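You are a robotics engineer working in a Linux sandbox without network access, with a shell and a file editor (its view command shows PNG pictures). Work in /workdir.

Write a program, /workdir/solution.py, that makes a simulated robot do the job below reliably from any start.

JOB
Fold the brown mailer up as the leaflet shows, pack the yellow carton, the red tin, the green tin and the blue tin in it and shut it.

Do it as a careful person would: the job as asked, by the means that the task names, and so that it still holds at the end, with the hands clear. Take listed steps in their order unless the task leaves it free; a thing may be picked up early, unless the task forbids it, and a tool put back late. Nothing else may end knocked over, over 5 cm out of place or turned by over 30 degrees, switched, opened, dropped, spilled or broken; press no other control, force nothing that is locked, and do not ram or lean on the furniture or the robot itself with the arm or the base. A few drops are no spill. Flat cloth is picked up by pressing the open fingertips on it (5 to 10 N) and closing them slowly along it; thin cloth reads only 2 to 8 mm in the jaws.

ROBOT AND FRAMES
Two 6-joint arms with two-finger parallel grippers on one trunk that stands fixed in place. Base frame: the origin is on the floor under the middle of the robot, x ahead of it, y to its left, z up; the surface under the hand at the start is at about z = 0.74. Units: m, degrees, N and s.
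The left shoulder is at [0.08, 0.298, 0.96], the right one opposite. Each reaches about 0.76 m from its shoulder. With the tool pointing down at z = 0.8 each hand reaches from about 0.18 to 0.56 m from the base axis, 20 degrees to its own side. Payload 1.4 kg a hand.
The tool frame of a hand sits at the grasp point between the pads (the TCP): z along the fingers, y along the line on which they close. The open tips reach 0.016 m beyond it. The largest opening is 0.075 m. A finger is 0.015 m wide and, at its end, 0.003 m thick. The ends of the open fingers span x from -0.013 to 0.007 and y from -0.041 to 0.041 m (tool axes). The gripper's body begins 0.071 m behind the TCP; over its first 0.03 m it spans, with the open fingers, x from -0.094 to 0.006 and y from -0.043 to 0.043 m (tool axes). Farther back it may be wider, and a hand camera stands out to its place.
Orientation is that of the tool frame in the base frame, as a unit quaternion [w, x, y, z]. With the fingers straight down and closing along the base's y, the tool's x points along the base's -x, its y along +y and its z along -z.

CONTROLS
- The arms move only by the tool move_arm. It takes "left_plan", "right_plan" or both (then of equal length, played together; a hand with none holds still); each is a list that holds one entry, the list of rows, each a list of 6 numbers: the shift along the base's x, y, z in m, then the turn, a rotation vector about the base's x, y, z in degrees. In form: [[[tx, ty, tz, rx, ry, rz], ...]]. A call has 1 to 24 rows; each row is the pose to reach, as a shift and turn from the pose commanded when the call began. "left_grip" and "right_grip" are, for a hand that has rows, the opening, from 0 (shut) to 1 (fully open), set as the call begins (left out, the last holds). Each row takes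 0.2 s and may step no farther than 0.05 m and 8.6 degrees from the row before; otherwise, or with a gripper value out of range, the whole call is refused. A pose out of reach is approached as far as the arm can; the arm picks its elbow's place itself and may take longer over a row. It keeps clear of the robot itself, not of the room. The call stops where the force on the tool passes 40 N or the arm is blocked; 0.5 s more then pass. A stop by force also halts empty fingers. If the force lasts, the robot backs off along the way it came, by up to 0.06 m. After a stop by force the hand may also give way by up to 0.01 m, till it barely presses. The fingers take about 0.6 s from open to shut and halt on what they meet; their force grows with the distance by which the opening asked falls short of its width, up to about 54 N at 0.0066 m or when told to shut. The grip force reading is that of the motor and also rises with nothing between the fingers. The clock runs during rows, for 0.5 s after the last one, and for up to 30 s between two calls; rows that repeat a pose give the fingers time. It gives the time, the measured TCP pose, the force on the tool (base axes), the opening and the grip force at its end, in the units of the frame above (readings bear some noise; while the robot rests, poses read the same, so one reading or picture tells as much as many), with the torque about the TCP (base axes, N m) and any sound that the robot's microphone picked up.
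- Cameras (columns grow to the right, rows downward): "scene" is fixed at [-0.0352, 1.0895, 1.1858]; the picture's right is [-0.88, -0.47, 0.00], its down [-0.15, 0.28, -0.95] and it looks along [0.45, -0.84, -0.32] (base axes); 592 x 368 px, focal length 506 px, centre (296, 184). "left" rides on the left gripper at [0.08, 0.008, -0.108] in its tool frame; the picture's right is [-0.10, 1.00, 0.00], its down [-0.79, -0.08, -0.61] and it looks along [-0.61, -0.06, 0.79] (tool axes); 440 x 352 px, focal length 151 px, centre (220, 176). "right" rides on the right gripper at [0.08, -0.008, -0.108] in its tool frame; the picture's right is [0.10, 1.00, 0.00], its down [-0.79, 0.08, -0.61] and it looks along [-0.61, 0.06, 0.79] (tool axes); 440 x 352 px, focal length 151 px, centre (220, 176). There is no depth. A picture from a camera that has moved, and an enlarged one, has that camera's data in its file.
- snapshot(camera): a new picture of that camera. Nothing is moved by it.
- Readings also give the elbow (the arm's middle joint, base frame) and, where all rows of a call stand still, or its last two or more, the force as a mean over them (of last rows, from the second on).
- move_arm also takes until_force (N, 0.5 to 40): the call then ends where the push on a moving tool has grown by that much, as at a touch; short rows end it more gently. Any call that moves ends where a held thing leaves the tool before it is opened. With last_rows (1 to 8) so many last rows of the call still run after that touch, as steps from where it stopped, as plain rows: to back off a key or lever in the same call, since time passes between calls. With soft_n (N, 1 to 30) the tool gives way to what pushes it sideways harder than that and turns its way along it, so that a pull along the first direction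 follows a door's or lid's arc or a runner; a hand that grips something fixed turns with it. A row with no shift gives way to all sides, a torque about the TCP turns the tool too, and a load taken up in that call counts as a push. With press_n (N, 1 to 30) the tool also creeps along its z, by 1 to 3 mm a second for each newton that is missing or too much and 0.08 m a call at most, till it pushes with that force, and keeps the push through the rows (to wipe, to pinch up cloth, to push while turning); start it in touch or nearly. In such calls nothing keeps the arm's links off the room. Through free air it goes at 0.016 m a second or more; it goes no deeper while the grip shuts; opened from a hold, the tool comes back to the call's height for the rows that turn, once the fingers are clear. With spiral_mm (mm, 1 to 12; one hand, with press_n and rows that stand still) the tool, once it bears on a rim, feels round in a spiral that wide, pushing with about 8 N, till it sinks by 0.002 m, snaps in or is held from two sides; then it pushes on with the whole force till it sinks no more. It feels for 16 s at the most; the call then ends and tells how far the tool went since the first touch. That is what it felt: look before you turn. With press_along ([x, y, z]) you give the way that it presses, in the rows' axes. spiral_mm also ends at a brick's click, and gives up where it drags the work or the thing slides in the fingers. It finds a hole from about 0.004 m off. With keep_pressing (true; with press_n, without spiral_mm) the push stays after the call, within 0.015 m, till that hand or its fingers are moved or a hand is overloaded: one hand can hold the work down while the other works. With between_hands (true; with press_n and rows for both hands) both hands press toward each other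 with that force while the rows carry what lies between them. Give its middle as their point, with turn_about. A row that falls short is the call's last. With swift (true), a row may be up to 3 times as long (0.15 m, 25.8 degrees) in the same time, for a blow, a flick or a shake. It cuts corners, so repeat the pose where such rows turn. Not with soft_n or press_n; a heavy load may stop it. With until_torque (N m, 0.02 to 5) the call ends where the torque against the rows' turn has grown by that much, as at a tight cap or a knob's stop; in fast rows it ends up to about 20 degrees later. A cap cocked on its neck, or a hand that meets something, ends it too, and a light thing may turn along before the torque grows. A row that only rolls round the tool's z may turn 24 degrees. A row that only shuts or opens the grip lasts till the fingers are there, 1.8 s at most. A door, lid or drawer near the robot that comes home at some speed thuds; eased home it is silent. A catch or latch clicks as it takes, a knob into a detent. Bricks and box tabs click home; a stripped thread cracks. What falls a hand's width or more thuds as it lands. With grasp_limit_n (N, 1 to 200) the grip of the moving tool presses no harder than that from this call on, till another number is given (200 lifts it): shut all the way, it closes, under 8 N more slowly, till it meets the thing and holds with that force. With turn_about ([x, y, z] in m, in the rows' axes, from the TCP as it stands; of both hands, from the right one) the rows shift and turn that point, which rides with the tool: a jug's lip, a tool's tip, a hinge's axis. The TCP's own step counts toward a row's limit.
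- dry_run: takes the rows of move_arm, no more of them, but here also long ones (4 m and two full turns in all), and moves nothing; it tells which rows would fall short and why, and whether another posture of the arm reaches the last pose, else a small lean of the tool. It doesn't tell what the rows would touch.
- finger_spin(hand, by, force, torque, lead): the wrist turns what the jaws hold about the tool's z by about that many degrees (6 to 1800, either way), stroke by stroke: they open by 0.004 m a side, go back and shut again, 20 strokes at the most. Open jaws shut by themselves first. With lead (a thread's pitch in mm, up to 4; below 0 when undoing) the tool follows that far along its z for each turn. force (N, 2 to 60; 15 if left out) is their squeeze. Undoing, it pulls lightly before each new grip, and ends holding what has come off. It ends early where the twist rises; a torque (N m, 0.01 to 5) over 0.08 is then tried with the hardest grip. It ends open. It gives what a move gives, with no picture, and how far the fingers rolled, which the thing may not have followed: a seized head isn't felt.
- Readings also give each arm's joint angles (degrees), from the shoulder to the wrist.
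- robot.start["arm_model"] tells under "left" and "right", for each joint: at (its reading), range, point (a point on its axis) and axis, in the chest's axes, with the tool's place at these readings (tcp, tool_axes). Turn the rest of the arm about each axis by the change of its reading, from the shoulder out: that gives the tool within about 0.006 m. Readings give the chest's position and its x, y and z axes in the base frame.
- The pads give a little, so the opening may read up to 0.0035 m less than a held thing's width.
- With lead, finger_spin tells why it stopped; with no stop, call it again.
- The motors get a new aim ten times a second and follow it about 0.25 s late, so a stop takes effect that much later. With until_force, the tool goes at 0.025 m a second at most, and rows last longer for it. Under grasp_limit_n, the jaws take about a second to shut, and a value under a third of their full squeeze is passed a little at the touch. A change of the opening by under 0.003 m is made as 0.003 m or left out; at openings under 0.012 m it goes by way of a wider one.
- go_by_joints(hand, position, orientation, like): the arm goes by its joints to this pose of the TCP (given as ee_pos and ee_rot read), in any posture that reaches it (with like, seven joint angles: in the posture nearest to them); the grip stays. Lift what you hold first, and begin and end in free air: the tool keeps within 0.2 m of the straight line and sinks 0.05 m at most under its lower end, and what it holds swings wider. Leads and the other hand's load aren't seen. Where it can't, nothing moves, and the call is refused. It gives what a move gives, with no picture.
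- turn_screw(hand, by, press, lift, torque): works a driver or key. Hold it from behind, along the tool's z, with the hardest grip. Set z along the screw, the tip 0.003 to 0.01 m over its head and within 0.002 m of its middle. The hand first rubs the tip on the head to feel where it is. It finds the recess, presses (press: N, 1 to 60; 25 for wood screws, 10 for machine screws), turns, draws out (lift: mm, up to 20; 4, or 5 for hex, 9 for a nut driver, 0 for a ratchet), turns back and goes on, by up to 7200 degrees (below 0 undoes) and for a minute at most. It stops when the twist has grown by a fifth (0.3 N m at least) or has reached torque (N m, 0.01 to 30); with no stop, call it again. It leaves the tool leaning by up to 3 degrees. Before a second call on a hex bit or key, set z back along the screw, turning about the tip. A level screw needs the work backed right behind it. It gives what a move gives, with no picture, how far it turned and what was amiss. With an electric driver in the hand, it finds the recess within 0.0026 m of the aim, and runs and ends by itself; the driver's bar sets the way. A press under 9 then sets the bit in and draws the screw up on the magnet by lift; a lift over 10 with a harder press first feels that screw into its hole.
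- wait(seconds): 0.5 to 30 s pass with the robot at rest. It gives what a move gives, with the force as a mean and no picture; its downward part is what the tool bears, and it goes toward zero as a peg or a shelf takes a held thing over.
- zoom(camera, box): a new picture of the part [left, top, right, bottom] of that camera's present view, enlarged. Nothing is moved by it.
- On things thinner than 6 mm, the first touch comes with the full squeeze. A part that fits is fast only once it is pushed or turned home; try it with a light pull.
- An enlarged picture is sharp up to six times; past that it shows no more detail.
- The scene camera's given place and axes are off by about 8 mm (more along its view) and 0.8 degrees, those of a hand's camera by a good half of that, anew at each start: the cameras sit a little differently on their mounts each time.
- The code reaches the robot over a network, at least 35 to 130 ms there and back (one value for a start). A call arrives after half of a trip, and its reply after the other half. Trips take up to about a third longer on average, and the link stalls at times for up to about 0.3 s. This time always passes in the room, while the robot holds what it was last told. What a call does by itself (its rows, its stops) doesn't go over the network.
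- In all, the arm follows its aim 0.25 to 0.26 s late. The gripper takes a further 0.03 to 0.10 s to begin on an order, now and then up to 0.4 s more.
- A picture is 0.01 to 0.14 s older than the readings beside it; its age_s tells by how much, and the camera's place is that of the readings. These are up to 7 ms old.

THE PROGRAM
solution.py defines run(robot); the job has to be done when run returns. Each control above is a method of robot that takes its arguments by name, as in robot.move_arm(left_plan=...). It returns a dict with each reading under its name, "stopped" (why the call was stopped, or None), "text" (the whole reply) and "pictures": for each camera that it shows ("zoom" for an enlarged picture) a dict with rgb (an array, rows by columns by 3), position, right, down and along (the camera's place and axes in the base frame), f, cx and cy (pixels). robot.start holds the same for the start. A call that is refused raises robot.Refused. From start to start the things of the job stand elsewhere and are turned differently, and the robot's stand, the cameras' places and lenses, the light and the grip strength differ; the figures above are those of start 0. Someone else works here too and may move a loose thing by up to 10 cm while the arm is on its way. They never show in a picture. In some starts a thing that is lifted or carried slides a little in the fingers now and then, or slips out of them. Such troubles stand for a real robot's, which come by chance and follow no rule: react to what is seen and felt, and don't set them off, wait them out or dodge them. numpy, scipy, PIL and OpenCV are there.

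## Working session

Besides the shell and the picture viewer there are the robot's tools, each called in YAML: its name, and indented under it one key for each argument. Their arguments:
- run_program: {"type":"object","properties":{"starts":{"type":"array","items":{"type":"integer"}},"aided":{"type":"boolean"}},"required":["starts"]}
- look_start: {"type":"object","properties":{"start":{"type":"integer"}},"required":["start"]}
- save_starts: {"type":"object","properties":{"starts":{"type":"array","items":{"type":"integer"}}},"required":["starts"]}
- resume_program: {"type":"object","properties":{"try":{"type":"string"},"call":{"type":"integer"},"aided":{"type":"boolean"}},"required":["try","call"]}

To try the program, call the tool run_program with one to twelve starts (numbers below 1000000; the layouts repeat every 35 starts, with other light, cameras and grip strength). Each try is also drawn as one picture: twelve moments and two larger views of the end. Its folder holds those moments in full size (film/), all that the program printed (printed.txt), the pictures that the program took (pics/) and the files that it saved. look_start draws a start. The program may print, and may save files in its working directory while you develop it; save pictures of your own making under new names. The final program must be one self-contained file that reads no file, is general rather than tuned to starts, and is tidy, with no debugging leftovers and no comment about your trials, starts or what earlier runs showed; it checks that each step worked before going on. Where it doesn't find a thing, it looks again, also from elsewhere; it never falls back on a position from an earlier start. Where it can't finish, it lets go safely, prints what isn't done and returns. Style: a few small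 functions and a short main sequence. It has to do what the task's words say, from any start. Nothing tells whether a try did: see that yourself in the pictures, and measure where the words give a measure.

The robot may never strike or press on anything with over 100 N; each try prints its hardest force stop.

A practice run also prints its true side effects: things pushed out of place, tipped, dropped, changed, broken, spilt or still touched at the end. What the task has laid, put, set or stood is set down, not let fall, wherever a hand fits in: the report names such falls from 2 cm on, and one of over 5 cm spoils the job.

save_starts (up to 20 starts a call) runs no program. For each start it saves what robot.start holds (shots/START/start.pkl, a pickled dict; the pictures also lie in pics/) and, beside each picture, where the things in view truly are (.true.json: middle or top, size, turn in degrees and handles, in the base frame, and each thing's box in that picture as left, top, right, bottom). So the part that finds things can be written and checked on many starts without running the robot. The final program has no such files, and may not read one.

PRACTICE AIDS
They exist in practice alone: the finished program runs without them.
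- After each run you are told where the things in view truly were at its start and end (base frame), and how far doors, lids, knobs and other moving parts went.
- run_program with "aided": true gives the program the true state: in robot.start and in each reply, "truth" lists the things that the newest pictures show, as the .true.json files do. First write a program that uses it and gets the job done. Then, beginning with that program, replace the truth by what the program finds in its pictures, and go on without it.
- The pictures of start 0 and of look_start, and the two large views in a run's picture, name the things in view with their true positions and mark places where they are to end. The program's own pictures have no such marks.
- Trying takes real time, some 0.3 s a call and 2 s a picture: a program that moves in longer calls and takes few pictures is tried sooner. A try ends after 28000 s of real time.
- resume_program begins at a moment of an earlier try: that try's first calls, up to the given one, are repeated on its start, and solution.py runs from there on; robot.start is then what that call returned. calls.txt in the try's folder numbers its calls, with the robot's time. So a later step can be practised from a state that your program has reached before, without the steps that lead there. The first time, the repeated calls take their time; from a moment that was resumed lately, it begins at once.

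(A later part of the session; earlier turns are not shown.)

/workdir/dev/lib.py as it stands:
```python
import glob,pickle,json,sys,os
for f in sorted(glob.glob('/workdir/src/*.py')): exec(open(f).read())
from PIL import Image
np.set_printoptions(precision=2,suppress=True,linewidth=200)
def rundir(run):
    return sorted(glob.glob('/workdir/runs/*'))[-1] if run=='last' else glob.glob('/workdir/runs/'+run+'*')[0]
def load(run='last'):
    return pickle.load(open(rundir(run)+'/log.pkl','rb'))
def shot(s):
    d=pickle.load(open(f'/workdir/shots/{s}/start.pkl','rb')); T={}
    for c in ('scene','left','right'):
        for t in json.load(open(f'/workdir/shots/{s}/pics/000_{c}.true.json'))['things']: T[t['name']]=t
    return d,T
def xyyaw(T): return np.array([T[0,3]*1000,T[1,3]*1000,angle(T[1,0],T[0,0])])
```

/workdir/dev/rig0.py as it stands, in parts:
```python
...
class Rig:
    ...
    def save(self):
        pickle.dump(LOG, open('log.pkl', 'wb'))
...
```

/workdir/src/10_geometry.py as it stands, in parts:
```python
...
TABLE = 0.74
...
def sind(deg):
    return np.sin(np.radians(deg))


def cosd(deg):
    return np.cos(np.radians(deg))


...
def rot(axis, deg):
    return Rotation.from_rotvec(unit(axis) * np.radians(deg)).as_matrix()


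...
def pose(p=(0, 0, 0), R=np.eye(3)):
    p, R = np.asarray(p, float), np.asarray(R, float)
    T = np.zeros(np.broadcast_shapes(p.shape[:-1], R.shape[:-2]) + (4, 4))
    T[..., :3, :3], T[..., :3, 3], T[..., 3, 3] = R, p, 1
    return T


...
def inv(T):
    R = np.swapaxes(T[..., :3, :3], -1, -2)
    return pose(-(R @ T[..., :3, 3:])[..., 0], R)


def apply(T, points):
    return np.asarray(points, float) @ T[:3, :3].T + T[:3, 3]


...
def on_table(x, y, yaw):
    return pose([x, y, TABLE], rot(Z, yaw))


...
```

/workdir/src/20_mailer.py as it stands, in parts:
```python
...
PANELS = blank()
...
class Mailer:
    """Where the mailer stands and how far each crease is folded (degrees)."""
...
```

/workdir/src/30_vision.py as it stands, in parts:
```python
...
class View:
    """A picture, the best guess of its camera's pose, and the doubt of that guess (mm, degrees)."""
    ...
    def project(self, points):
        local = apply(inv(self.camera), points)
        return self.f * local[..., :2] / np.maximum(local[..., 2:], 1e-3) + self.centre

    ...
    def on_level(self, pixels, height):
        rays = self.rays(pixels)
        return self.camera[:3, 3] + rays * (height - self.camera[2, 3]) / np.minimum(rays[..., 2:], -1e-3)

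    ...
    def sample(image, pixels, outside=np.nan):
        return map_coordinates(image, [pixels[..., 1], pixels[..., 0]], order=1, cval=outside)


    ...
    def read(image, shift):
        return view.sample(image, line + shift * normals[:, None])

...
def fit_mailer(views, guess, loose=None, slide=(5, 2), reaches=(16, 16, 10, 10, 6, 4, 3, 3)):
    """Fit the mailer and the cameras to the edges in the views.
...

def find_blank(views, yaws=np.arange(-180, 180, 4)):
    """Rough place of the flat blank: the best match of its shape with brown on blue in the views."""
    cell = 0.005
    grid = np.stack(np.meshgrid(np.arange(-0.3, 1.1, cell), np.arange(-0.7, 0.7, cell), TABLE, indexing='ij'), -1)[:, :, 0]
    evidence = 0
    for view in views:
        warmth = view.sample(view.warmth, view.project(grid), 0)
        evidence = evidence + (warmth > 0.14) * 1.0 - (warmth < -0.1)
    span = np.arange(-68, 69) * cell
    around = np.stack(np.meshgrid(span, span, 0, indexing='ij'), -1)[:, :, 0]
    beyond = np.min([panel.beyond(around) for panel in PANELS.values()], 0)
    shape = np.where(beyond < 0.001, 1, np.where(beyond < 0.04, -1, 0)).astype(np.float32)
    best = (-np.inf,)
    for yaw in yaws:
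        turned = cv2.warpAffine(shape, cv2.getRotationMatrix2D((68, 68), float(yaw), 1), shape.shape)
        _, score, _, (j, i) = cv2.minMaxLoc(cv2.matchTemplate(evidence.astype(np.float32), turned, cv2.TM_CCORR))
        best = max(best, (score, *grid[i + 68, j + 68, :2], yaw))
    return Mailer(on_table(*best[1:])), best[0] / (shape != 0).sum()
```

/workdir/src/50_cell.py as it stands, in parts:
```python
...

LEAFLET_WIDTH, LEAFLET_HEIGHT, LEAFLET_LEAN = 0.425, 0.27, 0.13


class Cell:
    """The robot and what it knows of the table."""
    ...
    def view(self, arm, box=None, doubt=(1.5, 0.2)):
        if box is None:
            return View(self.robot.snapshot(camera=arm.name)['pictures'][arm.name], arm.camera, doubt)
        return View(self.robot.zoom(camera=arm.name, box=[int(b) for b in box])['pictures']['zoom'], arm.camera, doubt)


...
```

View /tmp/a.png

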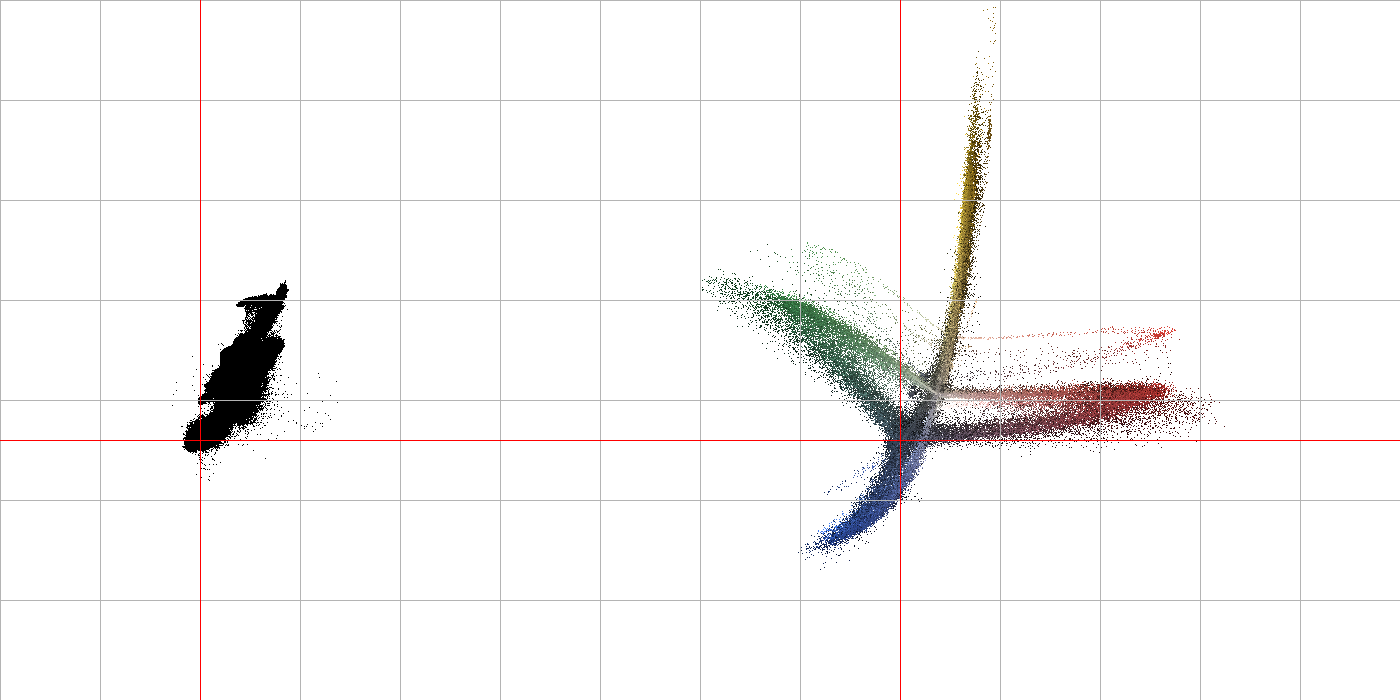

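```bash
cd /workdir && cat > dev/colors2.py <<'E'
from lib import *
for s in range(20):
    d,T=shot(s); out=[]
    for c in ('left','right','scene'):
        v=View(d['pictures'][c]); L=np.log(v.rgb+8); ac=np.stack([L[...,0]-L[...,1],L[...,2]-L[...,1]],-1).reshape(-1,2)
        w=ac[:,1]-ac[:,0]; lo,hi=np.percentile(w,[90,97]); t=ac[(w>=lo)&(w<=hi)].mean(0)
        lo,hi=np.percentile(w,[3,8]); k=ac[(w>=lo)&(w<=hi)].mean(0)
        out.append(f'{t} {k} {np.median(v.rgb[...,1].ravel()[(w>np.percentile(w,90))]):4.0f}')
    print(s,' | '.join(out))
E
python3 dev/colors2.py
```

```text
0 [-0.14  0.17] [ 0.17 -0.26]  104 | [-0.14  0.19] [ 0.18 -0.24]   85 | [-0.14  0.15] [ 0.15 -0.24]  107
1 [-0.18  0.21] [ 0.13 -0.21]   93 | [-0.17  0.19] [ 0.06 -0.1 ]  114 | [-0.17  0.19] [ 0.14 -0.22]  106
2 [-0.16  0.15] [ 0.18 -0.3 ]   98 | [-0.16  0.12] [ 0.17 -0.31]  119 | [-0.09  0.09] [ 0.14 -0.19]  102
3 [-0.12  0.14] [ 0.14 -0.27]  131 | [-0.15  0.16] [ 0.17 -0.27]   90 | [-0.12  0.13] [ 0.18 -0.27]   92
4 [-0.16  0.18] [ 0.16 -0.24]   81 | [-0.23  0.21] [ 0.06 -0.16]   81 | [-0.22  0.19] [ 0.1  -0.22]   96
5 [-0.1   0.12] [ 0.23 -0.32]  118 | [-0.17  0.18] [ 0.16 -0.26]  106 | [-0.16  0.14] [ 0.15 -0.27]   91
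6 [-0.17  0.18] [ 0.12 -0.2 ]   96 | [-0.17  0.17] [ 0.14 -0.23]   94 | [-0.16  0.17] [ 0.15 -0.24]   92
7 [-0.2   0.16] [ 0.14 -0.29]  138 | [-0.21  0.17] [ 0.14 -0.27]  117 | [-0.17  0.15] [ 0.13 -0.24]   91
8 [-0.16  0.17] [ 0.17 -0.25]  102 | [-0.14  0.17] [ 0.18 -0.26]  110 | [-0.06  0.13] [ 0.18 -0.17]  110
9 [-0.14  0.17] [ 0.18 -0.26]   94 | [-0.17  0.18] [ 0.15 -0.25]   81 | [-0.11  0.13] [ 0.08 -0.09]   99
10 [-0.18  0.21] [ 0.14 -0.21]   82 | [-0.2  0.2] [ 0.13 -0.22]   83 | [-0.2   0.21] [ 0.11 -0.2 ]   98
11 [-0.15  0.13] [ 0.17 -0.29]   94 | [-0.24  0.16] [ 0.09 -0.26]   90 | [-0.2   0.16] [ 0.12 -0.26]   74
12 [-0.17  0.2 ] [ 0.16 -0.24]   82 | [-0.16  0.17] [ 0.17 -0.26]  104 | [-0.14  0.18] [ 0.16 -0.2 ]   97
13 [-0.14  0.17] [ 0.2  -0.29]   95 | [-0.13  0.15] [ 0.1  -0.13]  102 | [-0.14  0.17] [ 0.17 -0.23]  102
14 [-0.2   0.19] [ 0.12 -0.23]  106 | [-0.2   0.19] [ 0.12 -0.23]   91 | [-0.2   0.19] [ 0.09 -0.17]  107
15 [-0.15  0.13] [ 0.17 -0.29]   91 | [-0.17  0.13] [ 0.16 -0.3 ]   86 | [-0.19  0.11] [ 0.13 -0.3 ]   93
16 [-0.18  0.19] [ 0.17 -0.26]  100 | [-0.17  0.19] [ 0.17 -0.27]  104 | [-0.17  0.16] [ 0.14 -0.24]   87
17 [-0.23  0.2 ] [ 0.1  -0.23]   94 | [-0.16  0.17] [ 0.14 -0.24]  111 | [-0.18  0.2 ] [ 0.12 -0.19]   98
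18 [-0.17  0.21] [ 0.14 -0.21]   93 | [-0.17  0.23] [ 0.14 -0.19]  113 | [-0.17  0.2 ] [ 0.14 -0.22]   85
19 [-0.14  0.19] [ 0.18 -0.24]   84 | [-0.17  0.24] [ 0.15 -0.19]   80 | [-0.16  0.19] [ 0.13 -0.17]   98
```

```bash
cd /workdir && python3 - <<'E'
s=open('src/30_vision.py').read()
i=s.index('def find_blank')
s=s[:i]+'''CELL = 0.005
GRID = np.stack(np.meshgrid(np.arange(-0.3, 1.3, CELL), np.arange(-0.9, 1.0, CELL), TABLE, indexing='ij'), -1)[:, :, 0]


def around(reach):
    span = np.arange(-reach, reach + 1) * CELL
    return np.stack(np.meshgrid(span, span, 0, indexing='ij'), -1)[:, :, 0]


def match_shape(evidence, shape, yaws):
    """The place on the table at which a shape best matches a map of it, and the share that matches."""
    half, found = len(shape) // 2, (-np.inf,)
    for yaw in yaws:
        turned = cv2.warpAffine(shape.astype(np.float32), cv2.getRotationMatrix2D((half, half), float(yaw), 1), shape.shape)
        _, score, _, (j, i) = cv2.minMaxLoc(cv2.matchTemplate(evidence.astype(np.float32), turned, cv2.TM_CCORR))
        found = max(found, (score, *GRID[i + half, j + half, :2], yaw))
    return on_table(*found[1:]), found[0] / np.abs(shape).sum()


def find_blank(views, yaws=np.arange(-180, 180, 4)):
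    """Rough place of the flat blank: the best match of its shape with brown on blue in the views."""
    warmths = [view.sample(view.warmth, view.project(GRID), 0) for view in views]
    beyond = np.min([panel.beyond(around(68)) for panel in PANELS.values()], 0)
    place, share = match_shape(sum((warmth > 0.14) * 1.0 - (warmth < -0.1) for warmth in warmths),
                               np.where(beyond < 0.001, 1, np.where(beyond < 0.04, -1, 0)), yaws)
    return Mailer(place), share


# ---------------------------------------------------------------- seeing the leaflet and the goods

LEAFLET_WIDTH, LEAFLET_HEIGHT, LEAFLET_LEAN = 0.425, 0.27, 0.13
GOODS = {'yellow carton': (0.075, 0.04, 0.022), 'red tin': (0.048, 0.048, 0.02),
         'green tin': (0.048, 0.048, 0.02), 'blue tin': (0.048, 0.048, 0.02)}
COMPASS = np.array([(cosd(a), sind(a)) for a in range(0, 360, 15)])


def find_leaflet(view):
    """The pose of the leaflet's lower right corner, from where its white foot meets the blue table."""
    pixels = view.project(GRID)
    warmth, light = view.sample(view.warmth, pixels, np.nan), view.sample(view.rgb[..., 0], pixels, 0)
    table = (warmth < -0.07) & (light > 20)
    paper = (np.abs(warmth - 0.03) < 0.1) & (light > 1.5 * np.median(light[table]))
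    x, y, _ = np.moveaxis(around(60), -1, 0)
    strip = (np.abs(x) < 0.018) & (np.abs(y) < LEAFLET_WIDTH / 2 + 0.05)
    shape = strip * np.where((x > 0) & (np.abs(y) < LEAFLET_WIDTH / 2), 1.0, -1.0) * np.where(y < -0.16, 3, 1)
    place, _ = match_shape((paper * 1.0 - table) * (GRID[..., 0] < 0.8) * (GRID[..., 1] > 0), shape, np.arange(-50, 51, 2))
    return place @ pose(-LEAFLET_WIDTH / 2 * Y)


class Item:
    """One of the goods, with the pose of the middle of its foot."""

    def __init__(self, name, place):
        self.name, self.place, self.size, self.round = name, place, np.array(GOODS[name]), 'tin' in name

    def coloured(self):
        """Corners of the coloured part: all of the carton, or the lid of a tin."""
        rim = COMPASS if self.round else [(1, 1), (1, -1), (-1, -1), (-1, 1)]
        return np.array([(x / 2, y / 2, z) for x, y in rim for z in (0.6 * self.round, 0.97)]) * self.size

    def distance(self, points):
        local = apply(inv(self.place), points)
        beyond = np.abs(local - self.size * Z / 2) - self.size / 2
        if self.round:
            beyond[..., 0] = beyond[..., 1] = (np.hypot(local[..., 0], local[..., 1]) - self.size[0] / 2) / 2 ** 0.5
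        return np.linalg.norm(np.maximum(beyond, 0), axis=-1)


def colour_mask(view, name):
    red, green, blue = np.moveaxis(np.log(view.rgb + 8), -1, 0)
    red, blue = red - green, blue - green
    return {'yellow': (blue < -0.62) & (red < 0.35), 'red': (red > 0.48) & (blue > -0.35),
            'green': (red < -0.33) & (blue < -0.05), 'blue': (blue > 0.35) & (red < -0.1)}[name.split()[0]]


def find_item(view, name, height=TABLE):
    """The item that best fits a patch of its colour in the view, and how well (m); None where there is no such patch."""
    mask = colour_mask(view, name)
    count, labels = cv2.connectedComponents(cv2.dilate(mask.astype(np.uint8), np.ones((9, 9))))
    sizes = np.bincount(labels[mask], minlength=count)
    corners, fits = Item(name, np.eye(4)).coloured(), []
    for label in [label for label in np.argsort(-sizes)[:2] if sizes[label] >= 12]:
        pixels = np.argwhere(mask & (labels == label))[:, ::-1]
        extent, start = (pixels @ COMPASS.T).max(0) + 0.4, view.on_level(pixels.mean(0), height + 0.015)
        scale = apply(inv(view.camera), start)[2] / view.f

        def place(x):
            return pose([start[0] + x[0] / 1000, start[1] + x[1] / 1000, height], rot(Z, x[2]))

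        def misses(x):
            return np.r_[((view.project(apply(place(x), corners)) @ COMPASS.T).max(0) - extent) * scale * 1000, x[2] * 1e-4]

        for yaw in (0,) if 'tin' in name else (0, 45, 90, 135):
            fit = least_squares(misses, [0, 0, yaw], loss='soft_l1', f_scale=1.5, max_nfev=20)
            fits.append((np.abs(fit.fun).mean() / 1000 + scale / 2, Item(name, place(fit.x))))
    return min(fits, key=lambda fit: fit[0])[::-1] if fits else (None, np.inf)
'''
open('src/30_vision.py','w').write(s)
s=open('src/50_cell.py').read()
s=s.replace("LEAFLET_WIDTH, LEAFLET_HEIGHT, LEAFLET_LEAN = 0.425, 0.27, 0.13\n\n\n","")
open('src/50_cell.py','w').write(s)
E
cat > dev/layouts.py <<'E'
from lib import *
import time
ims=[];L={}
for s in range(20):
    d,T=shot(s); m=T['brown mailer']; M=Mailer(on_table(*m['centre'][:2],m['yaw']+90))
    v=View(d['pictures']['scene'],doubt=(8,0.8)); fit_mailer([v],M,slide=(0.01,0.01),reaches=(25,25,16,8,8,6,4,3,3))
    t=time.time(); lf=find_leaflet(v); t=time.time()-t
    out=[]
    for n in GOODS:
        it,q=find_item(v,n)
        out.append('-' if it is None or n not in T else f"{np.round((it.place[:2,3]-T[n]['centre'][:2])*1000)} q{q*1000:.1f}"+(f" yaw{(xyyaw(it.place)[2]-T[n]['yaw']+90)%180-90:.0f}" if 'cart' in n else ''))
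    print(s,xyyaw(M.place).round(),'leaflet',xyyaw(lf).round(),xyyaw(inv(M.place)@lf).round(),f'{t:.1f}s',' | '.join(out))
    im=d['pictures']['scene']['rgb'].copy()
    p=v.project(apply(lf,[[0,0,0],[0,LEAFLET_WIDTH,0],[LEAFLET_LEAN,LEAFLET_WIDTH,LEAFLET_HEIGHT],[LEAFLET_LEAN,0,LEAFLET_HEIGHT]]))
    cv2.polylines(im,[p.round().astype(np.int32)],True,(255,0,0),1); ims.append(cv2.resize(im[60:340,:340],(340,280)))
    L[s]=dict(mailer=M.place,leaflet=lf,items={n:on_table(*T[n]['centre'][:2],T[n]['yaw']) for n in GOODS if n in T})
pickle.dump(L,open('dev/layouts.pkl','wb'))
Image.fromarray(np.vstack([np.hstack(ims[i:i+5]) for i in range(0,20,5)])).save('/tmp/a.png')
E
python3 dev/layouts.py
```

```text
0 [394.  90. -11.] leaflet [500. 288.  -4.] [ 66. 215.   7.] 0.1s [ 57. -35.] q21.6 yaw-77 | [0. 1.] q1.4 | [-0. -0.] q1.7 | -
1 [426. 153. -13.] leaflet [647. 278.   2.] [188. 171.  15.] 0.1s [ 7. -4.] q6.0 yaw-3 | [-1.  2.] q1.3 | [-1.  2.] q1.8 | [2. 2.] q2.2
2 [309. -28.  -8.] leaflet [572. 169.   6.] [233. 231.  14.] 0.1s - | [-1.  1.] q1.7 | [-2.  1.] q1.9 | -
3 [409.  44. -12.] leaflet [545. 228.   0.] [ 95. 208.  12.] 0.1s [ 1. -8.] q4.2 yaw-9 | [1. 1.] q1.3 | [0. 3.] q1.4 | [-3.  6.] q2.3
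4 [424. -16. -32.] leaflet [670. 153.   0.] [119. 273.  32.] 0.1s [4. 4.] q6.1 yaw-51 | [-3. -1.] q1.0 | [-3.  0.] q1.5 | [0. 3.] q2.2
5 [333. -50.   0.] leaflet [535. 153.   0.] [202. 203.   0.] 0.1s [ 3. -1.] q5.7 yaw-37 | [-3.  1.] q1.0 | [-3.  2.] q1.8 | [0. 6.] q2.1
6 [442. -16.   9.] leaflet [687. 121.  10.] [263.  97.   1.] 0.1s [-0. -2.] q4.9 yaw-12 | [ 2. -1.] q1.3 | [-1.  2.] q2.0 | [-3.  6.] q1.9
7 [283. -76. -32.] leaflet [503.  49.  -6.] [120. 222.  26.] 0.1s [ 9. -9.] q9.0 yaw-17 | [-1.  1.] q1.1 | [-0.  1.] q1.6 | [-2.  5.] q2.0
8 [336.   9. -15.] leaflet [475. 208.  -4.] [ 83. 228.  11.] 0.1s - | [3. 5.] q6.2 | [-3.  2.] q1.6 | [-0.  6.] q2.4
9 [366.  75.   1.] leaflet [606. 274.  14.] [244. 195.  13.] 0.1s - | [-1.  1.] q2.3 | [-2.  1.] q2.8 | [-6.  9.] q3.1
10 [449.  20.  -8.] leaflet [597. 203.   2.] [122. 202.  10.] 0.1s [2. 5.] q6.1 yaw-53 | [1. 0.] q1.2 | [1. 0.] q1.5 | [-0. -0.] q2.7
11 [411. -43. -16.] leaflet [647. 188.   2.] [164. 287.  18.] 0.1s [-11. -12.] q11.6 yaw-28 | [0. 1.] q1.2 | [-0.  1.] q2.2 | [-4.  6.] q2.5
12 [326. -21. -12.] leaflet [540. 233.   4.] [156. 293.  16.] 0.1s [ 4. -0.] q5.3 yaw-27 | [-2.  2.] q1.3 | [-2. -0.] q1.7 | -
13 [270.  81. -12.] leaflet [542. 234.   6.] [235. 206.  18.] 0.1s [2. 4.] q5.0 yaw-61 | [-2.  2.] q1.1 | [-2.  3.] q1.6 | [1. 3.] q2.0
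14 [372.  43.  -2.] leaflet [592. 258.   2.] [213. 222.   4.] 0.1s [ 5. -8.] q6.2 yaw-6 | [-1. -0.] q1.3 | [-3.  2.] q1.8 | [-0.  6.] q2.1
15 [416. -66.   7.] leaflet [640. 208.   4.] [256. 245.  -3.] 0.1s [ 1. -0.] q4.6 yaw-16 | [-0.  2.] q1.4 | [-1.  2.] q2.5 | [0. 4.] q2.2
16 [273.  24. -19.] leaflet [512. 181.  10.] [175. 226.  29.] 0.1s [13. -6.] q10.9 yaw-8 | [ 32. -15.] q16.0 | [-2.  1.] q1.8 | [-1.  4.] q2.1
17 [ 324. -134.    8.] leaflet [600.  48.   0.] [299. 141.  -8.] 0.1s [ 2. -6.] q5.4 yaw-8 | [2. 1.] q1.4 | [2. 0.] q1.7 | [0. 5.] q3.1
18 [406.   4. -14.] leaflet [580. 130.  -8.] [139. 164.   6.] 0.1s [ 4. -6.] q5.0 yaw-8 | [-1. -0.] q1.0 | [-1.  1.] q1.6 | [-1.  7.] q1.8
19 [439. -25. -16.] leaflet [629. 262.  12.] [104. 328.  28.] 0.1s [ 3. -7.] q5.4 yaw7 | [ 0. -1.] q1.4 | [ 2. -1.] q1.6 | -
```

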